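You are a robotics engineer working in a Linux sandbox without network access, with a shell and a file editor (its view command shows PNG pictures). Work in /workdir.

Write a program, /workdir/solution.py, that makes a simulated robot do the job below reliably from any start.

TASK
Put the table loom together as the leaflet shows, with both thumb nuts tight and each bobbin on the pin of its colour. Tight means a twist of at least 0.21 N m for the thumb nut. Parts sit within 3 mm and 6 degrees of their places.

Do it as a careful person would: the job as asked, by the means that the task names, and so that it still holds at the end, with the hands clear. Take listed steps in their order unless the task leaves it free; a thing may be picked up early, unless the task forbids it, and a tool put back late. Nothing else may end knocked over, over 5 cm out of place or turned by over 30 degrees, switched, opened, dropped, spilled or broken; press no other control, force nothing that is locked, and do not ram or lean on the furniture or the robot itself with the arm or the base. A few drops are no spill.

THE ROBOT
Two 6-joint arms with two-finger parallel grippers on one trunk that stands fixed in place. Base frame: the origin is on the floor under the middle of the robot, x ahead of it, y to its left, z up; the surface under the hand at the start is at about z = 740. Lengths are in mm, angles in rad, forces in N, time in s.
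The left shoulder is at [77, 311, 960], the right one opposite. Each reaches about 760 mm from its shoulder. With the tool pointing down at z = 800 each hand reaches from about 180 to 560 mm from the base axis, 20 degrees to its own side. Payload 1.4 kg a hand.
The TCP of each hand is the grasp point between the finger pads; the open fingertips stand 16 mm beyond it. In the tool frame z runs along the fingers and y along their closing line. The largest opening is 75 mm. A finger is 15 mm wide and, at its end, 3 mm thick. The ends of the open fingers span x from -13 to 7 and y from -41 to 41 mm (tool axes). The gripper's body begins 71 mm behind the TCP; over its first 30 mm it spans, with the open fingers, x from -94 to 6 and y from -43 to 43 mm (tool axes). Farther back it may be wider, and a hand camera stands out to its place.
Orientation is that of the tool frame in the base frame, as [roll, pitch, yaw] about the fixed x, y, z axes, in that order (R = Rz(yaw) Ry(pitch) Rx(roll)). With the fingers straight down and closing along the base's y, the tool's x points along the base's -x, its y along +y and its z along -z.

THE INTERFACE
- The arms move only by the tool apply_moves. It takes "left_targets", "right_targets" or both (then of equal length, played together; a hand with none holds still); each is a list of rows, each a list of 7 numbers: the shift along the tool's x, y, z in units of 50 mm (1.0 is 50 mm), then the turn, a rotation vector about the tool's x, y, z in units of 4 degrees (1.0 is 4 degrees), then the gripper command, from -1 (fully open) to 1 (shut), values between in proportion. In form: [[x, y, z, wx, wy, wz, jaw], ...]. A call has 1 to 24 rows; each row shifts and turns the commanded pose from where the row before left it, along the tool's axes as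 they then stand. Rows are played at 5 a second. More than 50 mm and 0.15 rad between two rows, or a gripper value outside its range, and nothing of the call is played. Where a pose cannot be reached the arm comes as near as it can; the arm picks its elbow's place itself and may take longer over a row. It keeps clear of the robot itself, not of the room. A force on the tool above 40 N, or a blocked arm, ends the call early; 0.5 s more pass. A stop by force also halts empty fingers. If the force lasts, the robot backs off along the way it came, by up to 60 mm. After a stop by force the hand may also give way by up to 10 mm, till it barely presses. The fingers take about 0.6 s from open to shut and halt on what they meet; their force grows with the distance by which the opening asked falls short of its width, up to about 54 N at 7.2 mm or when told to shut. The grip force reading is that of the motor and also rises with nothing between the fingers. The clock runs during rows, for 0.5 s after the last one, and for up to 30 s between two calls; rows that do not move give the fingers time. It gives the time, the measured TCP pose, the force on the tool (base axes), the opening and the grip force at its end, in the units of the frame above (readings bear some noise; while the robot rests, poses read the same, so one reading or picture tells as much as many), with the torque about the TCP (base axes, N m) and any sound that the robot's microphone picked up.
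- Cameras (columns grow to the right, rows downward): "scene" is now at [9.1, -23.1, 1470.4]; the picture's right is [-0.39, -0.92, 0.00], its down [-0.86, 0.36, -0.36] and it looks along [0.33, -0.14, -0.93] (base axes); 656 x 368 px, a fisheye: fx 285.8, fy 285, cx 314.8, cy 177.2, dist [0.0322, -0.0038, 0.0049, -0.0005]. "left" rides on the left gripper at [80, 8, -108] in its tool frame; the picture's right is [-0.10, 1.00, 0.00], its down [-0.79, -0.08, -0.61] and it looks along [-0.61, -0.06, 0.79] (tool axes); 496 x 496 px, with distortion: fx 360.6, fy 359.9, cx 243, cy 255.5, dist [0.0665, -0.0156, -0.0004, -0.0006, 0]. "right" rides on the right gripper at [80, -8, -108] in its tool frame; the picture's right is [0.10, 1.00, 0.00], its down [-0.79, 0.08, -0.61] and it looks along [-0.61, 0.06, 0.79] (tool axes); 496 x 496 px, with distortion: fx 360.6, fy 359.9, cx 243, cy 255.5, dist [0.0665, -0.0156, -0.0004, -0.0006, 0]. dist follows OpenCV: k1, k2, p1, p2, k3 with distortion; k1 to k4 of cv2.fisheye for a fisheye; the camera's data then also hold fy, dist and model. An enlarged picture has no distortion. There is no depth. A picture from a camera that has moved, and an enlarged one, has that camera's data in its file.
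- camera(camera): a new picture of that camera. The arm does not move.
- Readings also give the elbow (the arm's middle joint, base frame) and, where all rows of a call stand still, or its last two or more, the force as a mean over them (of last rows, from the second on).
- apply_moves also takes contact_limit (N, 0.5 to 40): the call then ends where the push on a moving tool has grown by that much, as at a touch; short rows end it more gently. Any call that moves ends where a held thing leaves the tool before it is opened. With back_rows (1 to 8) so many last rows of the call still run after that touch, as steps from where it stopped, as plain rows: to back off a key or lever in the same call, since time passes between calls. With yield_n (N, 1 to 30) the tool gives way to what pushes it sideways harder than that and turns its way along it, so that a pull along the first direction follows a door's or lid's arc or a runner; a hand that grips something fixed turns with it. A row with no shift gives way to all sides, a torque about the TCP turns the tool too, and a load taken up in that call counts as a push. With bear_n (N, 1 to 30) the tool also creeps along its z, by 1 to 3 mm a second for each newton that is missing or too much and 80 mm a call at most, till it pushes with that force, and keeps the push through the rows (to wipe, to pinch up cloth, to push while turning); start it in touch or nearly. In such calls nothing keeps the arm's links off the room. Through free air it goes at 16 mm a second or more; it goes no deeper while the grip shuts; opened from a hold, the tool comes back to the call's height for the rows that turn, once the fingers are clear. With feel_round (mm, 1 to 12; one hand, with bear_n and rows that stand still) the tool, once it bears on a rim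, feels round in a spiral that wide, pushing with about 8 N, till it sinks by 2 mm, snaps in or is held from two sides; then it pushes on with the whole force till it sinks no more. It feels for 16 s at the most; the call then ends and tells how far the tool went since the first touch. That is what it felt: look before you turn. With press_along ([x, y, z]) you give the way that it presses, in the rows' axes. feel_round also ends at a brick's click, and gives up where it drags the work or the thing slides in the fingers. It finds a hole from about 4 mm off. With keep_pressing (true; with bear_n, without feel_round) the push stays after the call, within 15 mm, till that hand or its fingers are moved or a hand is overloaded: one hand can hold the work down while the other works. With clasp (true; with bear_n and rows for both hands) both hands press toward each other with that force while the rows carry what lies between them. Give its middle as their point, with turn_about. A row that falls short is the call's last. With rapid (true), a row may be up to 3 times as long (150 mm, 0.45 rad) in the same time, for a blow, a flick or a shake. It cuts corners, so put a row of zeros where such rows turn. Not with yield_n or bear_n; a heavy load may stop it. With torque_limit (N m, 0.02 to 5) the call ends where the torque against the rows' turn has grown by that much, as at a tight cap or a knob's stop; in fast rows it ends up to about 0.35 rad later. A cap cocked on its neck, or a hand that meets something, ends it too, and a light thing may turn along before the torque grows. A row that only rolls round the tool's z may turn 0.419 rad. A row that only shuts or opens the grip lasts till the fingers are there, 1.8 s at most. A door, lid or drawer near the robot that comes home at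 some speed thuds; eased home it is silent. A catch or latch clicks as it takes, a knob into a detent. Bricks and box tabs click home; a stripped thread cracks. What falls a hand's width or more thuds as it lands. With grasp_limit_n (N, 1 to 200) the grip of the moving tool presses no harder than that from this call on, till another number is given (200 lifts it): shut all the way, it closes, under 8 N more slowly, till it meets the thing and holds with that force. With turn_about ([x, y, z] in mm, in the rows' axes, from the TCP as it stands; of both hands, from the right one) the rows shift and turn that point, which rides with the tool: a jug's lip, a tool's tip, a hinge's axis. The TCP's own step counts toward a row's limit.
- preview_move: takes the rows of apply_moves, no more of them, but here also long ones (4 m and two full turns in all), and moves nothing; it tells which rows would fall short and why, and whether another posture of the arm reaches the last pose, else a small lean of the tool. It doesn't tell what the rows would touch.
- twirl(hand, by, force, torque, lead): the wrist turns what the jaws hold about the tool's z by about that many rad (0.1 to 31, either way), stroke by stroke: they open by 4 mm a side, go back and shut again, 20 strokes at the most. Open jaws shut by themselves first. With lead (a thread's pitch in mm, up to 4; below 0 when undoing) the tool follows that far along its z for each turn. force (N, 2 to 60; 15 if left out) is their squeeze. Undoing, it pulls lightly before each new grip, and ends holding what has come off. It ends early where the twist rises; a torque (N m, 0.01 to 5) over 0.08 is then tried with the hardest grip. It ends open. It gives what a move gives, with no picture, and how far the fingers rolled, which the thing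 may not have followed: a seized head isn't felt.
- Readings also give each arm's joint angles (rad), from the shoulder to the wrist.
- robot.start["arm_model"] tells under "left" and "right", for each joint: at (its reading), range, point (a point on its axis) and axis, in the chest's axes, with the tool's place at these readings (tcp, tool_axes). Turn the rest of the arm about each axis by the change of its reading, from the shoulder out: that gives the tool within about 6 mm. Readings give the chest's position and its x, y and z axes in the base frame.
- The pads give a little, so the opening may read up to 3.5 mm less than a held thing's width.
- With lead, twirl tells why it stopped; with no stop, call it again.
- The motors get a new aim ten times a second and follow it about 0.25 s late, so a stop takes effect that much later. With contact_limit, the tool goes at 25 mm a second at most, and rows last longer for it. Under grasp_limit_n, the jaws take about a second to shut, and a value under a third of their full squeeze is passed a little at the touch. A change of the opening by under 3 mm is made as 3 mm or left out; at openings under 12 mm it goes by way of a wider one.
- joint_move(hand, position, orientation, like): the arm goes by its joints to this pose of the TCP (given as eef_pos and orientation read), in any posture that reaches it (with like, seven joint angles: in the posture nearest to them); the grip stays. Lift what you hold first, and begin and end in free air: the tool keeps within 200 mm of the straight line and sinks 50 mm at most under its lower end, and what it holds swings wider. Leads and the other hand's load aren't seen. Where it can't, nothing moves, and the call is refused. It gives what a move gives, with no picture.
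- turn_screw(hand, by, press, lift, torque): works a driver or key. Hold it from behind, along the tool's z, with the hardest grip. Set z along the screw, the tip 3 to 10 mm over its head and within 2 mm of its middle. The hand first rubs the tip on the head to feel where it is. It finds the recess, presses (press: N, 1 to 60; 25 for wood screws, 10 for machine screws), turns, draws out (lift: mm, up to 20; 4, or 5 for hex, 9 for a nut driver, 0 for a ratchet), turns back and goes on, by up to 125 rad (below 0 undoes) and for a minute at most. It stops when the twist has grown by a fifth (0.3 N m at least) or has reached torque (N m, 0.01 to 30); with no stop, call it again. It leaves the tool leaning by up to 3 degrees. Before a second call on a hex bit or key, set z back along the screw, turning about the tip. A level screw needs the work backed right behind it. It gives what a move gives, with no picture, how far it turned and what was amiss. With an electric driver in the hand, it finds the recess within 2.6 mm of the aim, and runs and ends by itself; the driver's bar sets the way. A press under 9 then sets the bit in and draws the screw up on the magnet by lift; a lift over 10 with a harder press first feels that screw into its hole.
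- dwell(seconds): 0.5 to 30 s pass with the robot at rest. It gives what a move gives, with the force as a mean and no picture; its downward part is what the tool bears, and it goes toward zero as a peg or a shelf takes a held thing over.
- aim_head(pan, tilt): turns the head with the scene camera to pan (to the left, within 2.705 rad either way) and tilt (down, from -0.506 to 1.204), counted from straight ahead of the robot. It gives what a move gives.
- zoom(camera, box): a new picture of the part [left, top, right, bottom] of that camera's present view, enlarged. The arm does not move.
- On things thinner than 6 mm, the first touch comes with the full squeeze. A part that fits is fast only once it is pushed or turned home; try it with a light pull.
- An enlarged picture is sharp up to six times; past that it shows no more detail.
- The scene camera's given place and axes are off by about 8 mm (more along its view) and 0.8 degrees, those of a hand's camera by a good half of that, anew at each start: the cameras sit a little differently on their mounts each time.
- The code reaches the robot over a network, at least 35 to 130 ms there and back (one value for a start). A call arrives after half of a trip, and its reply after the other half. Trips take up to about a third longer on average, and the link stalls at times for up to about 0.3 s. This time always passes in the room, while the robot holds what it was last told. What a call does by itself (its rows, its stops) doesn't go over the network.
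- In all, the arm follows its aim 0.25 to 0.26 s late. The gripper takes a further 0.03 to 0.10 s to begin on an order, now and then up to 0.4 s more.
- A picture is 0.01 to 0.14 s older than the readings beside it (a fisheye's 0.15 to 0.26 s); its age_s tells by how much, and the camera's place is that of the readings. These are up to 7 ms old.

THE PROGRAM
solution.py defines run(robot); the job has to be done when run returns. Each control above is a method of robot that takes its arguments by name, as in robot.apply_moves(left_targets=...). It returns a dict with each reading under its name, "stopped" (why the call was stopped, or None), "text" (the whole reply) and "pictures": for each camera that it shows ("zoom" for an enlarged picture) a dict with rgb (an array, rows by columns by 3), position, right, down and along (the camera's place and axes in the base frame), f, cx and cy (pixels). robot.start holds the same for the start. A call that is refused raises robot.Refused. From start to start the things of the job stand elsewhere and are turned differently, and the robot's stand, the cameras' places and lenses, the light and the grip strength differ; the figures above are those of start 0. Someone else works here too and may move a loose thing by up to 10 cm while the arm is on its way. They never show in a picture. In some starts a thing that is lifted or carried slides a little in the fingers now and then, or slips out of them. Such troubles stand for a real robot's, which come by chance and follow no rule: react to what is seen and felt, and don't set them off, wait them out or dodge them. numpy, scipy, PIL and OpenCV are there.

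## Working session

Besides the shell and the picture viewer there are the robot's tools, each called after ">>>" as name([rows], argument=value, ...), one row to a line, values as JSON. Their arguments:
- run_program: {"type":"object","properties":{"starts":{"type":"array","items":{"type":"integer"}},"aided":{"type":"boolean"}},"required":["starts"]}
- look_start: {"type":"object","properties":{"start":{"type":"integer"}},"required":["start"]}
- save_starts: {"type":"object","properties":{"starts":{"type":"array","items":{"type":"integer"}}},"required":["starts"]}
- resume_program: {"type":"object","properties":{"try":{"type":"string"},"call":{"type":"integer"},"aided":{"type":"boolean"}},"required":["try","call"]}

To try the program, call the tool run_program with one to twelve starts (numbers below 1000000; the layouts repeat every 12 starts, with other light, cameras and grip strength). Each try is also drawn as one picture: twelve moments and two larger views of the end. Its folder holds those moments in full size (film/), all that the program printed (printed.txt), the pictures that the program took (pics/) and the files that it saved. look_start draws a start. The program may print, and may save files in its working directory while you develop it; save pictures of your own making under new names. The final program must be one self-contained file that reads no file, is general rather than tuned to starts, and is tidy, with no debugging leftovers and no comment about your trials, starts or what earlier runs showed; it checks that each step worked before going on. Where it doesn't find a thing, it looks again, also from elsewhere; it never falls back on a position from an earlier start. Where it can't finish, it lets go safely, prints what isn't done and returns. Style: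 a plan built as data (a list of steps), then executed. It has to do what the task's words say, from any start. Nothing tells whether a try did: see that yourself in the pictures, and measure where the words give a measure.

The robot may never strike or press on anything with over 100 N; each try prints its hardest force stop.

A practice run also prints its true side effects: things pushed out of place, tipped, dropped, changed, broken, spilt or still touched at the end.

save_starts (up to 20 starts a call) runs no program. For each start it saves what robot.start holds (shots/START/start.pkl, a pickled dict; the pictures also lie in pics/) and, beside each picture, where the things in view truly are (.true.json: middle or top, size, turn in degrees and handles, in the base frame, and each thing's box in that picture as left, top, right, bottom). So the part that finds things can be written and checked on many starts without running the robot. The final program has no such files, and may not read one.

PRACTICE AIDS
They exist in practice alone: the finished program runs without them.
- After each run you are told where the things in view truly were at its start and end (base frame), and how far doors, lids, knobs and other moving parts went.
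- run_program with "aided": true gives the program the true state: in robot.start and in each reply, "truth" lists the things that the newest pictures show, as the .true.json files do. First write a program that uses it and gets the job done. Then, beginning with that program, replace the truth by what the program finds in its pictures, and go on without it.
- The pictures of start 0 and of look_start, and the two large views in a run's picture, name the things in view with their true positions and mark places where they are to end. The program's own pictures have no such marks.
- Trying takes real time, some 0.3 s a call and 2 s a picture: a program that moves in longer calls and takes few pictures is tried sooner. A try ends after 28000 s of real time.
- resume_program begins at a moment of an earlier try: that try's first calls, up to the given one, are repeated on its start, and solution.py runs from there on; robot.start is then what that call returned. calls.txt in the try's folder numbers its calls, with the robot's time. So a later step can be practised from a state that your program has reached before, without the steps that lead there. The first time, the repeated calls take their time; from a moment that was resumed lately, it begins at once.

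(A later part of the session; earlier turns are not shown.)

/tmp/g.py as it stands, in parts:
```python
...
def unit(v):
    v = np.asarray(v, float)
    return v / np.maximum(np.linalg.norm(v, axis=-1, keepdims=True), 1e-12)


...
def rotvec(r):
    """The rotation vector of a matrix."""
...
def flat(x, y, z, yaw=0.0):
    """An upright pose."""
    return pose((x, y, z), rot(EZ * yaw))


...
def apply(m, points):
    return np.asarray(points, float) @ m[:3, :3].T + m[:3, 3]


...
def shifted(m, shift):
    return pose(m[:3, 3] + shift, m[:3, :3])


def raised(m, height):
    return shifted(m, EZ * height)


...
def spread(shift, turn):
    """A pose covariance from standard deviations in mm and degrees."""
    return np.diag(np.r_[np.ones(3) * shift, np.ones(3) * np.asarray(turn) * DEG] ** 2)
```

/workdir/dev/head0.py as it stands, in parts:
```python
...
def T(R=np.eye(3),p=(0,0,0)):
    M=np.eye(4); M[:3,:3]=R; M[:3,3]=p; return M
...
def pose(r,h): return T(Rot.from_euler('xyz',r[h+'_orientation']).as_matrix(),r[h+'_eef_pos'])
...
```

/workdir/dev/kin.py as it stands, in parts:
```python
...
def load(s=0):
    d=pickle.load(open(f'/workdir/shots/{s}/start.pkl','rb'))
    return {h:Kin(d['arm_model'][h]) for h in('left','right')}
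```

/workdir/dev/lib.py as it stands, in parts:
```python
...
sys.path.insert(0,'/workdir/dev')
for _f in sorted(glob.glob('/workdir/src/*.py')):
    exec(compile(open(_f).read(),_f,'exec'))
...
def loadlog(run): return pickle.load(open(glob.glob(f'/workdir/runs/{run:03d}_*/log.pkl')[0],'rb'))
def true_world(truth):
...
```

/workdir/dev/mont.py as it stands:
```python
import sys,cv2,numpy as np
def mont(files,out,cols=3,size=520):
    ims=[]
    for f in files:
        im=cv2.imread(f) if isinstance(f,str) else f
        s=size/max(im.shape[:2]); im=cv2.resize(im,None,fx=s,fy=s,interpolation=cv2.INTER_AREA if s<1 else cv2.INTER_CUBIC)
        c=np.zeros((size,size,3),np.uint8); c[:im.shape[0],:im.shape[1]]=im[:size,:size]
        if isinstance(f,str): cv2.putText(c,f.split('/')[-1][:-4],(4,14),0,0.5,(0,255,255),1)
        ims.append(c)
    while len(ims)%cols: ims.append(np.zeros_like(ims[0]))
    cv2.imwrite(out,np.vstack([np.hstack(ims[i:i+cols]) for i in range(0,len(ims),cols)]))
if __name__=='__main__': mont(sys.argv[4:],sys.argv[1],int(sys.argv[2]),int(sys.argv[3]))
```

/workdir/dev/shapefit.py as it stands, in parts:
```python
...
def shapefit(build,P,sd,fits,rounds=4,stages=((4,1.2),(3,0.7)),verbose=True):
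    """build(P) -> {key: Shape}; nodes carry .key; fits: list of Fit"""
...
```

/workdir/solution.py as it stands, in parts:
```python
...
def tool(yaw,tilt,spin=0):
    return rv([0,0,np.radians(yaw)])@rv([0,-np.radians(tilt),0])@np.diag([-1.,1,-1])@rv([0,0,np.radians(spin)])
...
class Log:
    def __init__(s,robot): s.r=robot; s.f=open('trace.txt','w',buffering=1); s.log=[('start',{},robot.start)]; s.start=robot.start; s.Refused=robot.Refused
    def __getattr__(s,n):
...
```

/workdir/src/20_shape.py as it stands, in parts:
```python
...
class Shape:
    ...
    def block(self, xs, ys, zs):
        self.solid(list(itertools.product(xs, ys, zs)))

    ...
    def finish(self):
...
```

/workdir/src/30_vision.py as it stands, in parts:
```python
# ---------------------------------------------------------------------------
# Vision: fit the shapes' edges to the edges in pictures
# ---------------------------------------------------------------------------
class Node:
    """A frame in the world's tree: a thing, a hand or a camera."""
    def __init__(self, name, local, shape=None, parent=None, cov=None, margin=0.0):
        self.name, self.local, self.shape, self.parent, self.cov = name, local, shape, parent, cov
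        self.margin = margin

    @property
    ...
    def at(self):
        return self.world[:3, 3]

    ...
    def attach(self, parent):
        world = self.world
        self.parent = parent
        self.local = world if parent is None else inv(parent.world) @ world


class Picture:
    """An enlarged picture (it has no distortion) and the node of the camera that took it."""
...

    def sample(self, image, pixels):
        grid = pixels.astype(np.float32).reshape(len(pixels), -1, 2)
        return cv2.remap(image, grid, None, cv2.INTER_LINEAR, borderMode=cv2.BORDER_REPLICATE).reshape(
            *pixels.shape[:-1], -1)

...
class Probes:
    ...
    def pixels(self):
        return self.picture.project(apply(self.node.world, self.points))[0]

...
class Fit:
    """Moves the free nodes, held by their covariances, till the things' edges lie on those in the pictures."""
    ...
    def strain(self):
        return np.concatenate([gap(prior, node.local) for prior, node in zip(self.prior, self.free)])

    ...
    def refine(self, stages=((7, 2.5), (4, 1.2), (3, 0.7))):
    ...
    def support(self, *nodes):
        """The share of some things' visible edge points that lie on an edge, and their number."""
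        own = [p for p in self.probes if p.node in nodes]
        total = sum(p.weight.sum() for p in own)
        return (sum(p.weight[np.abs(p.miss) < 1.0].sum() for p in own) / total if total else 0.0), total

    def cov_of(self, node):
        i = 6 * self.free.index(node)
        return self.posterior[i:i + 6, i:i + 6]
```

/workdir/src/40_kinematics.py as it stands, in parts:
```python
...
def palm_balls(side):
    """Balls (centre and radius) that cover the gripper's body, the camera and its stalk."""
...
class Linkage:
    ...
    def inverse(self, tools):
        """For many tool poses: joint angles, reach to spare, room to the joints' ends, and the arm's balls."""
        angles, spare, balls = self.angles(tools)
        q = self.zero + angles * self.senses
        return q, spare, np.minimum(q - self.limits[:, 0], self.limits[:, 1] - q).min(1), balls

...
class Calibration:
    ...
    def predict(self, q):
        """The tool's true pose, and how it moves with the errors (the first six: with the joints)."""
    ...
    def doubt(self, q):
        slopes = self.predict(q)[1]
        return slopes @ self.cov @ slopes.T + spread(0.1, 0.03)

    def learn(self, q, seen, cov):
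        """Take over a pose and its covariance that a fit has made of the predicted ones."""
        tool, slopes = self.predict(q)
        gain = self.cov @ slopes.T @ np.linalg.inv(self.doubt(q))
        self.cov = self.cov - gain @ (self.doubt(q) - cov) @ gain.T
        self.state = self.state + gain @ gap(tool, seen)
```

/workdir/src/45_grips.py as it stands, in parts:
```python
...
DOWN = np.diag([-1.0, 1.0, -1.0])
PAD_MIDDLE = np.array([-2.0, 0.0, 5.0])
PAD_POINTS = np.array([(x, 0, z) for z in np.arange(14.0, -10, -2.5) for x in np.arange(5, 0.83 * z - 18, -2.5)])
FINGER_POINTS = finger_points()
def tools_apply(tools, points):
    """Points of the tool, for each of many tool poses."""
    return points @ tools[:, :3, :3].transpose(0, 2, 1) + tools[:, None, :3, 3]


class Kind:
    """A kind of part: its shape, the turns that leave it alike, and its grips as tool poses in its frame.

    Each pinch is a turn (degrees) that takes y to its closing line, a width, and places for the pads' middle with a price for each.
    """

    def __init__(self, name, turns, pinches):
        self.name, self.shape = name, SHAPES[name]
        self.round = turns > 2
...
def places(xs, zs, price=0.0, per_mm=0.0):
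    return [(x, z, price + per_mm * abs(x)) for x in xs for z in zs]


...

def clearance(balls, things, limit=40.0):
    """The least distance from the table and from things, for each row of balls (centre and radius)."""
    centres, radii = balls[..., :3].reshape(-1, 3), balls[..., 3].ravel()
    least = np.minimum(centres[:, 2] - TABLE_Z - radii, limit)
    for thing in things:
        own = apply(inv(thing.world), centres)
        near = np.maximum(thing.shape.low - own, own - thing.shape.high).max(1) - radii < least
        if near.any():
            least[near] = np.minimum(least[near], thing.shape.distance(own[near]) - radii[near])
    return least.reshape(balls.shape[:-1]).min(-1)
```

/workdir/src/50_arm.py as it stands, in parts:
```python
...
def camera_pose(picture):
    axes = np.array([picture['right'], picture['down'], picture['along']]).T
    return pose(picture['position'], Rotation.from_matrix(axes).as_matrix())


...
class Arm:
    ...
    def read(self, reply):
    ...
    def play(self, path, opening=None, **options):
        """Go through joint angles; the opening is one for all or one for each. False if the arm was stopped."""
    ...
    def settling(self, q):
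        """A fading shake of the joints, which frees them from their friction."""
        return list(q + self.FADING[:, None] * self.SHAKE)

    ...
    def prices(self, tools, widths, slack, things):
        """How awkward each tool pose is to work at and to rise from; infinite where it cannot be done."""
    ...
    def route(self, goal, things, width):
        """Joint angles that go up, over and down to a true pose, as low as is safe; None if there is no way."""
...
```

View /tmp/a.png

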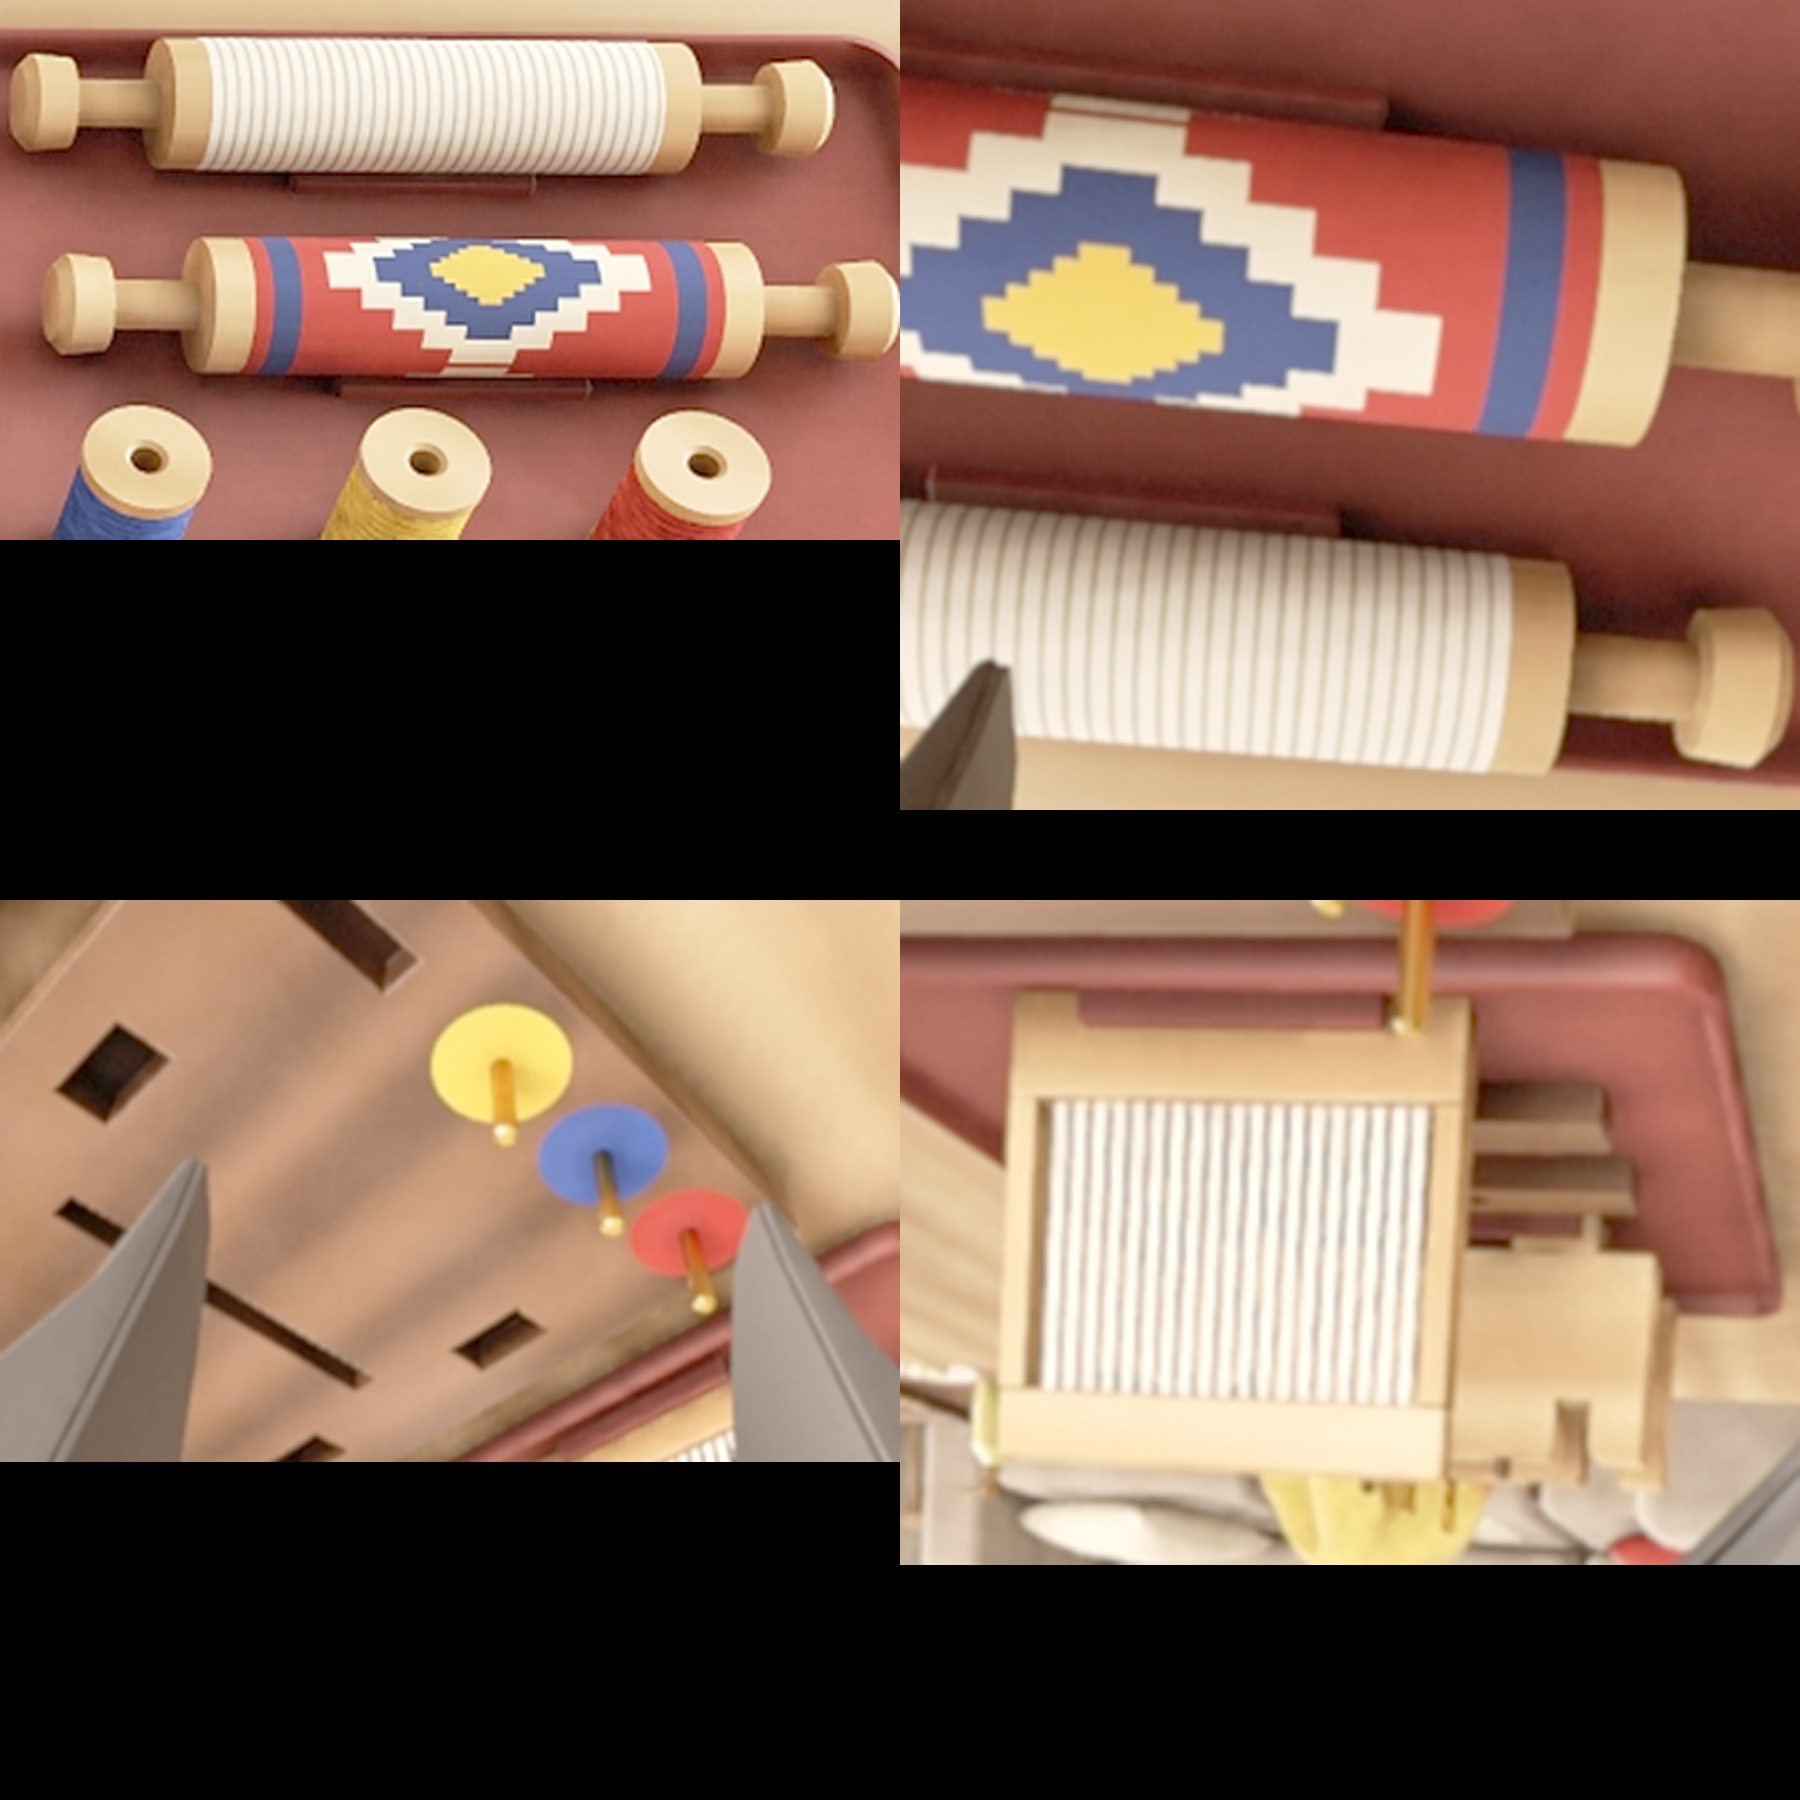

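```bash
cd /workdir && cat > /tmp/v2.py <<'E'
import time; t=time.time()
log=print
exec(open('/workdir/dev/lib.py').read()); exec(open('/workdir/dev/shapefit.py').read())
class R: pass
r=R(); r.start=pickle.load(open('/workdir/shots/0/start.pkl','rb'))
A={h:Arm(r,h) for h in('left','right')}
def desc(arm,T):
    q,sp,room,_=arm.link.inverse(T[None]); z=T[:3,2]
    return f'{T[:3,3].round()} lean {np.degrees(np.arccos(-z[2])):.0f} az {np.degrees(np.arctan2(z[1],z[0])):.0f} tiltY {np.degrees(np.arcsin(T[2,1])):.0f} cam {T[:3,0].round(1)} spare {sp[0]:.0f} room {room[0]:.2f}'
K={'knob':Kind('roller',2,[(0*EX,23.4,places((-91,-94,-97,-100),(0,2,4)))]),'body':Kind('roller',2,[(0*EX,32.6,places((-62,-55,-45,-30,-15,0,15),(0,3,6)))])}
for k in K.values(): k.alike=np.array([flat(0,0,0,a)@pose(r=rot(EX*b*DEG)) for a in(0,np.pi) for b in range(-90,91,6)])
def rate(arm,kind,P,slack,things):
    tools=(P@kind.alike[:,None]@kind.grips[None]).reshape(-1,4,4)
    pr=arm.prices(tools,np.tile(kind.widths,len(kind.alike)),slack,things).reshape(len(kind.alike),-1)
    return pr.min(0),tools.reshape(len(kind.alike),-1,4,4)[pr.argmin(0),np.arange(pr.shape[1])]
T0=loadlog(4)
for yb in (-120,-70,30):
    W=true_world(T0[10][2]['truth'])+[n for n in true_world(T0[38][2]['truth']) if 'frame' in n.name]
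    for n in W: n.local=shifted(n.local,(0,yb+70,0))
    B=flat(585,yb,740); print('=== yb',yb)
    for n,G in zip([n for n in W if 'side' in n.name]+[n for n in W if 'heddle' in n.name],(flat(25,-75,8),flat(25,75,8),flat(25,0,8,np.pi/2))): n.local=B@G
    part=[n for n in W if 'warp' in n.name][0]; th=[n for n in W if n is not part]
    s=Shape(); s.block((742,800),(yb-180,yb+180),(740,1000)); th.append(Node('leaf',np.eye(4),s.finish()))
    for kn,kind in K.items():
      for h,a in A.items():
        p1,t1=rate(a,kind,part.world,4,th)
        for up in (0,8,16,24,32):
            p2,t2=rate(a,kind,B@flat(85,0,79+up,np.pi/2),2,th); tot=p1+p2+kind.prices; i=tot.argmin(); j=(p2+kind.prices).argmin()
            if np.isfinite(p2[j]): print(f'{kn} {h:5s} up {up} place {p2[j]:.1f}+{kind.prices[j]:.1f} {desc(a,t2[j])}')
            if np.isfinite(tot[i]): print(f'      both {p1[i]:.1f} {p2[i]:.1f} {kind.prices[i]:.1f} {desc(a,t1[i])} | {desc(a,t2[i])}')
            if p2[j]<2: break
E
time python3 /tmp/v2.py
```

```text
=== yb -120
knob left  up 0 place 0.6+1.4 [665. -18. 823.] lean 62 az -53 tiltY 48 cam [ 0.5  0.7 -0.5] spare 53 room 0.81
knob right up 0 place 0.6+1.3 [ 667. -222.  823.] lean 50 az 53 tiltY -36 cam [ 0.4 -0.8 -0.5] spare 64 room 0.51
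body left  up 32 place 2.1+0.7 [667. -60. 854.] lean 68 az -69 tiltY 42 cam [ 0.6  0.5 -0.6] spare 23 room 0.80
body right up 16 place 2.7+0.6 [ 669. -170.  838.] lean 44 az 62 tiltY -24 cam [ 0.2 -0.8 -0.6] spare 16 room 0.62
      both 3.1 4.1 0.9 [ 643. -432.  769.] lean 32 az 45 tiltY -24 cam [ 0.1 -0.9 -0.3] spare 21 room 0.21 | [ 666. -179.  844.] lean 32 az 46 tiltY -24 cam [ 0.2 -0.9 -0.3] spare 14 room 0.66
body right up 24 place 0.8+0.7 [ 666. -170.  850.] lean 52 az 63 tiltY -30 cam [ 0.4 -0.7 -0.6] spare 37 room 0.58
      both 0.6 2.5 0.8 [ 644. -360.  770.] lean 24 az -1 tiltY -24 cam [-0. -1.  0.] spare 48 room 0.48 | [ 664. -133.  853.] lean 30 az -0 tiltY 30 cam [0. 1. 0.] spare 27 room 0.29
=== yb -70
knob left  up 0 place 0.6+1.4 [666.  32. 824.] lean 58 az -56 tiltY 42 cam [ 0.5  0.7 -0.5] spare 56 room 0.78
knob right up 0 place 0.6+1.3 [ 667. -172.  823.] lean 50 az 53 tiltY -36 cam [ 0.4 -0.8 -0.5] spare 64 room 0.60
      both 4.9 1.7 1.3 [ 643. -424.  767.] lean 38 az 54 tiltY -24 cam [ 0.2 -0.9 -0.5] spare 11 room 0.15 | [ 666. -171.  825.] lean 41 az 49 tiltY -30 cam [ 0.2 -0.9 -0.4] spare 43 room 0.64
body left  up 24 place 2.7+0.8 [667. -20. 848.] lean 71 az -78 tiltY 30 cam [ 0.5  0.4 -0.8] spare 12 room 0.58
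body left  up 32 place 1.1+0.8 [666. -10. 857.] lean 60 az -66 tiltY 36 cam [ 0.5  0.6 -0.6] spare 27 room 0.86
body right up 16 place 2.5+0.8 [ 667. -120.  842.] lean 56 az 73 tiltY -24 cam [ 0.3 -0.6 -0.7] spare 15 room 0.68
body right up 24 place 0.8+0.7 [ 666. -120.  850.] lean 52 az 63 tiltY -30 cam [ 0.4 -0.7 -0.6] spare 35 room 0.68
      both 1.5 2.1 0.8 [ 643. -381.  769.] lean 28 az 32 tiltY -24 cam [ 0.1 -1.  -0.2] spare 43 room 0.36 | [ 665. -128.  852.] lean 33 az 28 tiltY -30 cam [ 0.1 -1.  -0.2] spare 19 room 0.75
=== yb 30
knob left  up 0 place 0.6+1.3 [667. 132. 823.] lean 50 az -53 tiltY 36 cam [ 0.4  0.8 -0.5] spare 59 room 0.67
knob right up 0 place 0.7+1.3 [667. -72. 823.] lean 50 az 53 tiltY -36 cam [ 0.4 -0.8 -0.5] spare 47 room 0.76
      both 3.6 0.5 1.4 [ 644. -325.  766.] lean 50 az 67 tiltY -24 cam [ 0.3 -0.7 -0.6] spare 19 room 0.22 | [666. -72. 824.] lean 58 az 56 tiltY -42 cam [ 0.5 -0.7 -0.5] spare 67 room 0.73
body left  up 16 place 3.0+0.8 [667.  80. 842.] lean 56 az -73 tiltY 24 cam [ 0.3  0.6 -0.7] spare 12 room 0.64
body left  up 24 place 1.0+0.7 [666.  80. 850.] lean 52 az -63 tiltY 30 cam [ 0.4  0.7 -0.6] spare 30 room 0.76
body right up 24 place 1.7+0.6 [668. -20. 846.] lean 64 az 74 tiltY -30 cam [ 0.4 -0.5 -0.8] spare 20 room 0.67
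      both 2.9 1.6 0.8 [ 644. -273.  767.] lean 56 az 72 tiltY -24 cam [ 0.3 -0.6 -0.7] spare 22 room 0.28 | [666. -20. 849.] lean 58 az 69 tiltY -30 cam [ 0.4 -0.6 -0.7] spare 20 room 0.76
real	1m1.787s
user	1m58.651s
sys	0m2.771s
```

```bash
cd /workdir && python3 - <<'E'
s=open('src/45_grips.py').read()
a=s.index('class Kind:'); b=s.index('def clearance')
s=s[:a]+'''def spins(count, axis=EZ):
    return [pose(r=rot(axis * a)) for a in np.arange(count) * 2 * np.pi / count]


class Kind:
    """A kind of part: its shape, the turns that leave it alike, and its grips as tool poses in its frame.

    Each pinch is a turn (degrees) that takes y to its closing line, a width, and places for the pads' middle,
    with a price for each.
    """

    def __init__(self, shape, alike, pinches):
        self.shape, self.alike = SHAPES[shape], np.array(alike)
        grips, widths, prices = [], [], []
        for (turn, width, places), lean in itertools.product(pinches, np.arange(-180, 180, 7.5) * DEG):
            turn = rot(np.multiply(turn, DEG))
            frame = turn @ rot(-EY * lean) @ DOWN
            for x, z, price in places:
                grips.append(pose(turn @ (x, 0, z) - frame @ PAD_MIDDLE, frame))
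                widths.append(width)
                prices.append(price)
        grips, widths = np.array(grips), np.array(widths, float)
        across = grips[:, None, :3, 1] * widths[:, None, None] / 2
        pads, fingers = tools_apply(grips, PAD_POINTS), tools_apply(grips, FINGER_POINTS[::2] * (1, 0, 1))
        palm = palm_balls(0)
        touch = np.min([(self.distance(pads + side * (across - unit(across))) < 0).sum(1) for side in (-1, 1)], 0)
        room = np.min([self.distance(fingers + side * (across + 2 * unit(across))).min(1) for side in (-1, 1)], 0)
        keep = (touch >= 8) & (room > 0.3) & ((self.distance(tools_apply(grips, palm[:, :3])) - palm[:, 3]).min(1) > 6)
        self.grips, self.widths, self.prices = grips[keep], widths[keep], (prices + 14 / np.maximum(touch, 1))[keep]
        spans = (np.linspace(a, b, 2 + int((b - a) // 14)) for a, b in zip(self.shape.low, self.shape.high))
        grid = np.array(list(itertools.product(*spans)))
        self.points = np.vstack([grid[self.shape.distance(grid) < 5], self.shape.corners[::5]])

    def distance(self, points):
        return self.shape.distance(points.reshape(-1, 3)).reshape(points.shape[:-1])


def places(xs, zs, price=0.0, per_mm=0.0):
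    return [(x, z, price + per_mm * abs(x)) for x in xs for z in zs]


def kinds():
    square = (0, 0, 0)
    barrel = places((-45, -20, 0), (0, 3, 5), per_mm=0.015)
    return {
        'side': Kind('side', spins(2), [(square, 16, places((-38, -20, 0, 20), (66, 74), per_mm=0.015)
                                         + places((-76, -60), (52,), per_mm=0.02) + places((-77,), (70,), per_mm=0.02))]),
        'heddle': Kind('heddle', spins(2), [(square, 10, places((-52, -40, -20, 0), (109,), per_mm=0.01)
                                             + places((-55,), (80, 95), 0.8))]),
        'warp roller': Kind('roller', [a @ b for a in spins(2) for b in spins(45, EX)],
                            [(square, 32.6, barrel), (square, 23.4, places((-91, -94), (0, 2), 1.0))]),
        'kilim roller': Kind('roller', spins(2), [((roll, 0, 0), 32.6, barrel) for roll in range(-40, 41, 10)]),
        'rail': Kind('rail', spins(2), [(square, 18, places((-76, -60, -45, -38, -30, -22, 0), (8, 10, 12), 0, 0.015))]),
        'nut': Kind('nut', spins(48), [(square, 28.4, places((0,), (10, 12, 14, 16)))]),
        'bobbin': Kind('bobbin', spins(36), [(square, 27.5, places((0,), (26, 33)))]),
        'comb': Kind('comb', spins(2), [(square, 12, places((-13, 0), (28,)))]
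                     + [((0, 0, bearing), 19, places((0,), (66, 76), 0.6)) for bearing in range(0, 180, 15)])}


'''+s[b:]
s=s.replace('''    least = np.minimum(centres[:, 2] - TABLE_Z - radii, limit)''','''    least = np.minimum(centres[:, 2] - TABLE_Z - radii, limit)''')
open('src/45_grips.py','w').write(s)
s=open('src/30_vision.py').read()
s=s.replace('''        self.margin = margin
''','''        self.margin, self.anchor = margin, local
''')
s=s.replace('''        self.local = world if parent is None else inv(parent.world) @ world
''','''        self.anchor = self.local = world if parent is None else inv(parent.world) @ world
''')
s=s.replace('''    def sample(self, image, pixels):''','''    def shows(self, node):
        c = apply(inv(self.camera.world), apply(node.world, node.shape.middle))
        edge = np.abs(self.centre + self.f * c[:2] / max(c[2], 1) - self.size / 2) - self.size / 2
        return c[2] > -node.shape.radius and (edge * max(c[2], 1) / self.f).max() < 1.3 * node.shape.radius

    def sample(self, image, pixels):''')
open('src/30_vision.py','w').write(s)
E
cat > src/60_bench.py <<'E'


# ---------------------------------------------------------------------------
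# The bench: where everything is, kept up by pictures
# ---------------------------------------------------------------------------

RESTING = spread((0.6, 0.6, 0.2), (0.15, 0.15, 0.5))
MOUNTED = spread(0.3, (0.6, 0.3, 0.3))
HELD = spread((1.0, 0.3, 1.0), (0.7, 1.5, 0.7))


def fisheye_pixel(picture, point):
    c = apply(inv(camera_pose(picture)), point)
    angle = np.arctan2(np.hypot(*c[:2]), c[2])
    bent = angle * (1 + np.dot(picture['dist'][:4], angle ** np.array([2, 4, 6, 8])))
    return (picture['cx'], picture['cy']) + bent * unit(c[:2]) * (picture['f'], picture['fy'])


class Bench:
    def __init__(self, robot):
        self.robot = robot
        self.kinds = kinds()
        self.arms = [Arm(robot, name) for name in ('left', 'right')]
        self.things, self.fences = [], []
        self.board = self.fisheye = self.head = None

    def blockers(self):
        return self.things + [node for arm in self.arms for node in arm.body]

    def obstacles(self, arm, *but):
        others = [node for other in self.arms if other is not arm for node in other.body]
        return [thing for thing in self.things if thing not in but] + self.fences + others

    def raise_head(self):
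        self.fisheye = self.robot.aim_head(pan=0.0, tilt=0.95)['pictures']['scene']

    def glance(self, point, half=54):
        """An enlarged picture of a place by the head's camera."""
        size = np.array(self.fisheye['rgb'].shape[1::-1])
        u, v = np.clip(fisheye_pixel(self.fisheye, point), half, size - half).round().astype(int).tolist()
        data = self.robot.zoom(camera='scene', box=[u - half, v - half, u + half, v + half])['pictures']['zoom']
        if self.head is None:
            self.head = Node('head', camera_pose(data), cov=spread(8, 0.8))
        return Picture(data, self.head)

    def shoot(self, arm):
        return Picture(self.robot.zoom(camera=arm.name, box=[0, 0, 496, 496])['pictures']['zoom'], arm.camera)

    def find_mount(self, arm):
        """Measure where a hand's camera sits, from its own fingers."""
        arm.camera.cov = spread(3.5, 0.5)
        fit = Fit([self.shoot(arm)], arm.fingers, [arm.camera], arm.fingers).run()
        show(fit, f'mount {arm.name} {fit.support(*arm.fingers)[0]:.2f}')  #DEV
        return fit.support(*arm.fingers)[0] > 0.6

    def look(self, arm, focus=None, doubt=None):
        """Fit the hand, and a part that it holds or is near, to a new picture; returns the part's support."""
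        picture = self.shoot(arm)
        arm.hand.cov = arm.calibration.doubt(arm.q)
        lead, rest = [arm.hand], [thing for thing in self.things if thing is not focus and picture.shows(thing)]
        for thing in rest:
            thing.local = thing.anchor
        if focus:
            lead.append(focus)
            usual, focus.cov = focus.cov, focus.cov if doubt is None else doubt
        fit = Fit([picture], lead[1:] + rest, lead + rest, self.blockers()).run(lead=len(lead))
        arm.calibration.learn(arm.q, arm.hand.local, fit.cov_of(arm.hand))
        show(fit, f'look {arm.name} hand {dg(fit.strain()[:6])} rest {np.round(fit.support(*rest), 2)}' + (f' {focus.name} {dg(fit.strain()[6:12])} {np.round(fit.support(focus), 2)}' if focus else ''))  #DEV
        if focus:
            focus.cov, focus.anchor = usual, focus.local
            return fit.support(focus)[0]
        return fit.support(*rest)[0]
E
cat > src/70_builder.py <<'E'


# ---------------------------------------------------------------------------
# Picking and placing
# ---------------------------------------------------------------------------

class Setback(Exception):
    """Something did not go as meant; the step is begun again from what is then seen."""


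class Builder:
    PICK_SLACK, PLACE_SLACK = 6.0, 2.5

    def __init__(self, bench):
        self.bench = bench

    def rate(self, arm, part, where, slack):
        """For each grip of a part at a pose: the price of its easiest alike tool pose, and that pose."""
        kind = part.kind
        tools = where @ kind.alike[:, None] @ kind.grips[None]
        prices = arm.prices(tools.reshape(-1, 4, 4), np.tile(kind.widths, len(kind.alike)), slack,
                            self.bench.obstacles(arm, part)).reshape(len(kind.alike), -1)
        return prices.min(0), tools[prices.argmin(0), np.arange(len(kind.grips))]

    def travel(self, arm, goal, opening=None, settle=True):
        width = max(arm.width, opening or 0)
        path = arm.route(goal, self.bench.obstacles(arm, arm.held), width)
        if path is None:
            raise Setback('no free way')
        self.go(arm, path + (arm.settling(path[-1]) if settle else []), opening)

    def go(self, arm, path, opening=None, **options):
        if not arm.play(path, opening, **options):
            raise Setback(arm.stopped)

    def pick(self, arm, part, tool, width):
        bench, relative = self.bench, inv(part.world) @ tool
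        top = apply(part.world, part.kind.points)[:, 2].max()
        rise = min(45, max(20, top + 25 - tool[2, 3]))
        self.travel(arm, raised(tool, rise), min(OPEN, width + 2 * self.PICK_SLACK + 6), settle=False)
        bench.look(arm, part, spread((2, 2, 0.3), (0.2, 0.2, 2)))
        path = arm.line(raised(part.world @ relative, rise), part.world @ relative, step=12)
        self.go(arm, path + arm.settling(path[-1]), width + 2 * self.PICK_SLACK)
        bench.look(arm, part)
        log('  at grip, off', dg(gap(part.world @ relative, arm.hand.local)))  #DEV
        off = inv(relative) @ inv(part.world) @ arm.hand.local
        self.go(arm, [arm.aim] * 3, 0.0)
        log('  width', arm.width, 'of', width)  #DEV
        if abs(arm.width - width + 1) > 3.5:
            raise Setback('the grip missed')
        part.parent, arm.held = arm.hand, part
        part.anchor = part.local = inv(relative @ pose(off[:3, 3] * (1, 0, 1), rot(rotvec(off[:3, :3]) * EY)))
        part.cov = HELD
E
cat > dev/hooks.py <<'E'


# ======================= DEV =======================
import os, pickle, time
np.set_printoptions(precision=1, suppress=True, linewidth=220)
_T = {'f': None, 'n': 0, 'calls': 0, 't0': time.time(), 'rt': 0.0, 'clock': 0}
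def dg(g): return np.r_[g[:3], np.asarray(g[3:6]) / DEG]
def log(*a):
    if _T['f'] is None: _T['f'] = open('trace.txt', 'w', buffering=1)
    print(f"[{_T['calls']:3d} {time.time() - _T['t0']:4.0f}s]", *a, file=_T['f'])
def show(fit, text):
    _T['n'] += 1
    log(f"  p{_T['n']:03d}", text)
    os.makedirs('ov', exist_ok=True)
    for k, pic in enumerate(fit.pictures):
        s = 1.5
        im = cv2.resize(pic.rgb[..., ::-1], None, fx=s, fy=s, interpolation=cv2.INTER_CUBIC)
        for p in fit.probes:
            if p.picture is pic:
                for (u, v), m in zip((p.pixels() + .5) * s - .5, p.miss):
                    cv2.circle(im, (int(round(u * 8)), int(round(v * 8))), 8, (0, 255, 0) if abs(m) < 1 else (255, 0, 255), -1, cv2.LINE_AA, 3)
        cv2.imwrite(f"ov/p{_T['n']:03d}{'' if k == 0 else k}.jpg", im, [1, 88])
class Rec:
    def __init__(s, robot): s.r = robot; s.start = robot.start; s.Refused = robot.Refused; s.log = [('start', {}, robot.start)]; s.last = robot.start; s.keep = False
    def __getattr__(s, n):
        def f(**k):
            t = time.time(); r = getattr(s.r, n)(**k); _T['calls'] += 1; _T['rt'] += time.time() - t; s.last = r
            if s.keep: s.log.append((n, k, r))
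            for line in r.get('text', '').split('\n'):
                if 'sound' in line.lower() or 'heard' in line.lower(): log('  HEARD', line[:200])
            return r
        return f
def truth_survey(b):
    """Dev only: first poses from the truth, refined by the head's camera."""
    truth = b.robot.aim_head(pan=0.0, tilt=0.95); b.fisheye = truth['pictures']['scene']; truth = truth['truth']
    for t in truth:
        k = [k for k in SHAPES if k in t['name']]
        if not k: continue
        k = k[0]; x, y, z = t['centre']; yaw = t['yaw'] * DEG + (np.pi / 2 if k in ('board', 'side', 'rail', 'tray') else 0)
        z0 = 759.9 if k == 'roller' else 740 if k in ('board', 'tray') else 743.6
        n = Node(t['name'], flat(x, y, z0, yaw), SHAPES[k], cov=RESTING); n.kind = b.kinds.get(t['name'], b.kinds.get(k)); b.things.append(n)
        if k == 'board': b.board = n; n.cov = spread((.3, .3, .01), (.01, .01, .1))
    yb = b.board.at[1]
    pics = [b.glance((570, yb + d, 760)) for d in (0, 265, -260)]
    Fit(pics, b.things, [b.head], b.blockers()).run()
    f = Fit(pics, b.things, [b.head] + b.things, b.blockers()); f.refine(); show(f, 'survey')
    for n in b.things: n.anchor = n.local
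    s = Shape(); s.block((155, 220), (-185, 185), (0, 260)); b.fences.append(Node('leaflet', b.board.local, s.finish()))
def save_state(b, name='state'):
    idx = lambda n: None if n is None else b.things.index(n) if n in b.things else n.name
    d = dict(calls=_T['calls'], fisheye=b.fisheye, head=b.head.local, start=b.robot.start0 if 'start0' in b.robot.__dict__ else b.robot.start,
             things=[dict(name=t.name, local=t.local, anchor=t.anchor, cov=t.cov, parent=idx(t.parent), shape=[k for k in SHAPES if SHAPES[k] is t.shape][0],
                          kind=([k for k in b.kinds if b.kinds[k] is getattr(t, 'kind', None)] + [None])[0],
                          extra={k: v for k, v in t.__dict__.items() if k in ('colour', 'mounted', 'lost', 'step')}) for t in b.things],
             fences=[(f.name, f.world, f.shape.low, f.shape.high) for f in b.fences], extra={k: v for k, v in b.__dict__.items() if k in ('pins',)},
             arms=[dict(state=a.calibration.state, cov=a.calibration.cov, cam=a.camera.local, held=idx(a.held), hand=a.hand.local, fingers=[f.local for f in a.fingers], limbs=[f.local for f in a.limbs],
                        rest={k: v for k, v in a.__dict__.items() if isinstance(v, (np.ndarray, float, int))}) for a in b.arms])
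    pickle.dump(d, open(f"{name}_{_T['calls']}.pkl", 'wb')); log('saved', name, _T['calls'])
def load_state(robot, path):
    d = pickle.load(open(path, 'rb')); robot.start = robot.start0 = d['start']; b = Bench(robot); _T['calls'] = d['calls']
    b.fisheye = d['fisheye']; b.head = Node('head', d['head'], cov=spread(8, .8)); b.__dict__.update(d['extra'])
    for t in d['things']:
        n = Node(t['name'], t['local'], SHAPES[t['shape']], cov=t['cov']); n.anchor = t['anchor']; n.kind = b.kinds.get(t['kind']); n.__dict__.update(t['extra']); b.things.append(n)
        if t['shape'] == 'board': b.board = n
    node = lambda i: None if i is None else b.things[i] if isinstance(i, int) else [a.hand for a in b.arms if a.name == i][0]
    for n, t in zip(b.things, d['things']): n.parent = node(t['parent'])
    for name, m, lo, hi in d['fences']:
        s = Shape(); s.block(*zip(lo, hi)); b.fences.append(Node(name, m, s.finish()))
    for a, s in zip(b.arms, d['arms']):
        a.calibration.state, a.calibration.cov, a.camera.local, a.held, a.hand.local = s['state'], s['cov'], s['cam'], node(s['held']), s['hand']; a.__dict__.update(s['rest'])
        for f, m in zip(a.fingers + a.limbs, s['fingers'] + s['limbs']): f.local = m
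    return b
def desc(arm, T):
    q, sp, room, _ = arm.link.inverse(T[None]); z = T[:3, 2]
    return f'{T[:3,3].round()} lean {np.degrees(np.arccos(-z[2])):.0f} az {np.degrees(np.arctan2(z[1],z[0])):.0f} tiltY {np.degrees(np.arcsin(T[2,1])):.0f} spare {sp[0]:.0f} room {room[0]:.2f}'
_run = globals().get('run')
def run(robot):
    import traceback
    _T.update(f=None, n=0, calls=0, t0=time.time(), rt=0.0)
    R = Rec(robot)
    try: (globals().get('experiment') or _run)(R)
    except Exception: log(traceback.format_exc()); print('CRASH', traceback.format_exc()[-300:])
    finally:
        log('end; robot time', round(_T['rt']), 'cpu', round(time.process_time()), 'clock', R.last.get('clock'))
        if R.keep: pickle.dump(R.log, open('log.pkl', 'wb'))
E
cat > build.py <<'E'
"""python3 build.py [final | dev [experiment file]]"""
import glob, sys
text = ''.join(open(f).read() for f in sorted(glob.glob('/workdir/src/*.py')))
if sys.argv[1] == 'final':
    text = ''.join(l for l in text.splitlines(True) if not l.rstrip().endswith('#DEV'))
else:
    text += open('/workdir/dev/hooks.py').read() + ''.join(open(f).read() for f in sys.argv[2:])
compile(text, 'solution.py', 'exec')
open('/workdir/solution.py', 'w').write(text)
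E
cat > dev/e1.py <<'E'
def experiment(R):
    b = Bench(R); truth_survey(b); B = Builder(b); L, Rr = b.arms
    for a in b.arms: b.find_mount(a)
    part = min((t for t in b.things if 'side' in t.name), key=lambda t: t.at[1])
    seat = flat(25, 75, 8)
    p1, t1 = B.rate(L, part, part.world, 6); p2, t2 = B.rate(L, part, b.board.world @ seat, 2.5)
    i = (p1 + p2 + part.kind.prices).argmin(); log('pick', desc(L, t1[i]), 'place', desc(L, t2[i]))
    seat = inv(b.board.world) @ t2[i] @ inv(part.kind.grips[i]); part.local = t1[i] @ inv(part.kind.grips[i])
    B.travel(L, raised(t1[i], 110), settle=False); b.look(L)
    B.pick(L, part, t1[i], 16)
    B.go(L, L.line(raised(L.aimed, 30), step=10)); b.look(L, part)
    goal = lambda h: raised(b.board.world @ seat, h) @ inv(part.local)
    B.travel(L, goal(30)); b.look(L, part, spread(3, 4)); save_state(b)
    rng = np.random.default_rng(0)
    def report(tag, q, G):
        rd = (L.q - q) * 1000; pred = dg(gap(G, L.hand.local)); b.look(L, part)
        log(tag, 'read-aim mrad', rd, 'pred err', pred, 'true err', dg(gap(G, L.hand.local)), 'F', L.force)
    for k in range(6):
        G = shifted(goal(20), np.r_[rng.normal(size=2) * 1.5, 0]); q = L.calibration.aim(G)
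        B.go(L, [q] + L.settling(q)); report('dither', q, G)
    for k in range(7):
        G = shifted(goal(20), np.r_[rng.normal(size=2) * 1.5, 0]); q = L.calibration.aim(G)
        up = L.calibration.aim(raised(G, 18)) - q; r = np.sign(up) * np.maximum(np.abs(up), [.02, .03, .03, .025, .025, .025]); r[[0, 4, 5]] = np.abs(r[[0, 4, 5]])
        if k == 0: log('up', up * 1000, 'retract', dg(gap(G, L.calibration.predict(q + r)[0])))
        B.go(L, [q + r * s for s in (1, 1, .7, .45, .25, .1, 0)]); report('oneway', q, G)
    for k in range(5):
        G = shifted(goal(20), np.r_[rng.normal(size=2) * 1.5, 0]); q = L.calibration.aim(G)
        amp = np.array([.012, .016, .018, .016, .016, .016])
        B.go(L, [q + amp * s for s in (1, 1, -.9, -.9, .8, .8, -.7, -.7, .6, .6, -.5, -.5, .4, .4, -.3, -.3, .2, .2, -.1, 0)]); report('dither2', q, G)
E
sed -i 's#^for _f in sorted#log=print\ndef show(f,t): print(t)\nfor _f in sorted#' dev/lib.py
python3 build.py dev dev/e1.py
```

```text
(no output)
```

>>> run_program(starts=[0], aided=true)

```text
start 0: the program ran to its end; ended at 2 s after 1 calls; force stops 0; side effects: none; picture: runs/007_start0/film.png
truly, at the start (base frame, mm): loom side middle [560.0, 295.0, 797.0], turned -90.0 degrees; top rail middle [560.0, 195.0, 750.0], turned -90.0 degrees; loom side middle [560.0, 245.0, 797.0], turned -90.0 degrees; top rail middle [560.0, 145.0, 750.0], turned -90.0 degrees; kilim roller middle [585.0, -322.0, 760.0], turned -91.0 degrees; warp roller middle [648.0, -323.0, 760.0], turned -91.0 degrees; slatted heddle middle [560.0, 95.0, 803.0], turned 0.0 degrees; weaving comb middle [483.0, -411.0, 790.0], turned -1.0 degrees; red bobbin middle [519.0, -353.0, 766.0], turned -91.0 degrees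; blue bobbin middle [521.0, -229.0, 766.0], turned -91.0 degrees; yellow bobbin middle [520.0, -291.0, 766.0], turned -91.0 degrees; thumb nut middle [458.0, -261.0, 751.0], turned 89.0 degrees; thumb nut middle [458.0, -326.0, 751.0], turned 89.0 degrees; red yarn tray middle [554.0, -322.0, 747.0], turned -91.0 degrees; yellow t-shirt middle [635.0, 434.0, 775.0], its own corners (two of the hem, then the upper outer ends) [[656.0, 344.0, 754.0], [669.0, 429.0, 742.0], [707.0, 504.0, 741.0], [545.0, 395.0, 744.0]], the middle of its top edge [594.0, 520.0, 744.0], 22% lying open; orange napkin middle [619.0, -567.0, 758.0], its own corners [[627.0, -548.0, 741.0], [721.0, -593.0, 741.0], [531.0, -557.0, 780.0], [483.0, -553.0, 741.0]], 22% lying open
truly, at the end (base frame, mm): loom side middle [560.0, 295.0, 797.0], turned -90.0 degrees; top rail middle [560.0, 195.0, 750.0], turned -90.0 degrees; loom side middle [560.0, 245.0, 797.0], turned -90.0 degrees; top rail middle [560.0, 145.0, 750.0], turned -90.0 degrees; kilim roller middle [585.0, -322.0, 760.0], turned -91.0 degrees; warp roller middle [648.0, -323.0, 760.0], turned -91.0 degrees; slatted heddle middle [560.0, 95.0, 803.0], turned 0.0 degrees; weaving comb middle [483.0, -411.0, 790.0], turned -1.0 degrees; red bobbin middle [519.0, -353.0, 766.0], turned -91.0 degrees; blue bobbin middle [521.0, -229.0, 766.0], turned -91.0 degrees; yellow bobbin middle [520.0, -291.0, 766.0], turned -91.0 degrees; thumb nut middle [458.0, -261.0, 751.0], turned 89.0 degrees; thumb nut middle [458.0, -326.0, 751.0], turned 89.0 degrees; red yarn tray middle [554.0, -322.0, 747.0], turned -91.0 degrees; yellow t-shirt middle [635.0, 434.0, 775.0], its own corners (two of the hem, then the upper outer ends) [[656.0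, 344.0, 754.0], [669.0, 429.0, 742.0], [707.0, 504.0, 741.0], [545.0, 395.0, 744.0]], the middle of its top edge [594.0, 520.0, 744.0], 22% lying open; orange napkin middle [619.0, -567.0, 758.0], its own corners [[627.0, -548.0, 741.0], [721.0, -593.0, 741.0], [531.0, -557.0, 780.0], [483.0, -553.0, 741.0]], 22% lying open
CRASH                ~~~~~~~~~~~~^^^
  File "solution.py", line 1207, in truth_survey
    truth = b.robot.aim_head(pan=0.0, tilt=0.95); b.fisheye = truth['pictures']['scene']; truth = truth['truth']
                                                              ~~~~~~~~~~~~~~~~~^^^^^^^^^
KeyError: 'scene'
```

```bash
cd /workdir && python3 - <<'E'
exec(open('/workdir/dev/lib.py').read())
L=loadlog(4)
for i in (0,1,2,3,10,38): print(i,L[i][0],[(t['name']) for t in L[i][2].get('truth',[])])
print([t for t in L[10][2]['truth'] if 'board' in t['name']])
E
wc -l src/* solution.py
```

```text
0 start ['loom side', 'top rail', 'loom side', 'top rail', 'kilim roller', 'warp roller', 'slatted heddle', 'weaving comb', 'red bobbin', 'blue bobbin', 'yellow bobbin', 'thumb nut', 'thumb nut', 'red yarn tray', 'yellow t-shirt', 'orange napkin']
1 aim_head ['loom side', 'top rail', 'loom side', 'top rail', 'kilim roller', 'warp roller', 'slatted heddle', 'weaving comb', 'red bobbin', 'blue bobbin', 'yellow bobbin', 'thumb nut', 'thumb nut', 'red yarn tray', 'yellow t-shirt', 'orange napkin']
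2 camera ['loom side', 'top rail', 'loom side', 'top rail', 'kilim roller', 'warp roller', 'slatted heddle', 'weaving comb', 'red bobbin', 'blue bobbin', 'yellow bobbin', 'thumb nut', 'thumb nut', 'red yarn tray', 'yellow t-shirt', 'orange napkin']
3 zoom ['loom side', 'top rail', 'loom side', 'top rail', 'kilim roller', 'warp roller', 'slatted heddle', 'weaving comb', 'red bobbin', 'blue bobbin', 'yellow bobbin', 'thumb nut', 'thumb nut', 'red yarn tray', 'yellow t-shirt', 'orange napkin']
10 apply_moves ['loom side', 'top rail', 'loom side', 'top rail', 'kilim roller', 'warp roller', 'slatted heddle', 'weaving comb', 'red bobbin', 'blue bobbin', 'yellow bobbin', 'thumb nut', 'thumb nut', 'red yarn tray', 'loom board', 'orange napkin']
38 apply_moves ['loom side', 'top rail', 'loom side', 'top rail', 'kilim roller', 'warp roller', 'slatted heddle', 'weaving comb', 'red bobbin', 'blue bobbin', 'yellow bobbin', 'thumb nut', 'thumb nut', 'red frame tray', 'yellow t-shirt', 'red yarn tray']
[{'name': 'loom board', 'centre': [585.0, -70.0, 766.0], 'size': [200.0, 250.0, 52.0], 'yaw': -90.0, 'tilt': 0, 'foot_top_z': [740.0, 792.0]}]
   103 src/10_geom.py
   128 src/20_shape.py
   111 src/25_parts.py
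   268 src/30_vision.py
   197 src/40_kinematics.py
    86 src/45_grips.py
   154 src/50_arm.py
    72 src/60_bench.py
    53 src/70_builder.py
  1286 solution.py
  2458 total
```

```bash
cd /workdir && python3 - <<'E'
s=open('dev/hooks.py').read()
s=s.replace("""truth = b.robot.aim_head(pan=0.0, tilt=0.95); b.fisheye = truth['pictures']['scene']; truth = truth['truth']
""","""b.raise_head(); truth = [t for t in b.robot.last['truth'] if 'board' not in t['name'] and 'frame' not in t['name']]
    y = [t for t in truth if 'heddle' in t['name']][0]['centre'][1]
    truth += [dict(name='board', centre=(585, y - 165, 0), yaw=-90), dict(name='frame tray', centre=(560, y + 100, 0), yaw=-90)]
""")
open('dev/hooks.py','w').write(s)
s=open('src/60_bench.py').read()
s=s.replace("""        self.fisheye = self.robot.aim_head(pan=0.0, tilt=0.95)['pictures']['scene']
""","""        self.robot.aim_head(pan=0.0, tilt=0.95)
        self.fisheye = self.robot.camera(camera='scene')['pictures']['scene']
""")
open('src/60_bench.py','w').write(s)
E
python3 build.py dev dev/e1.py
```

```text
(no output)
```

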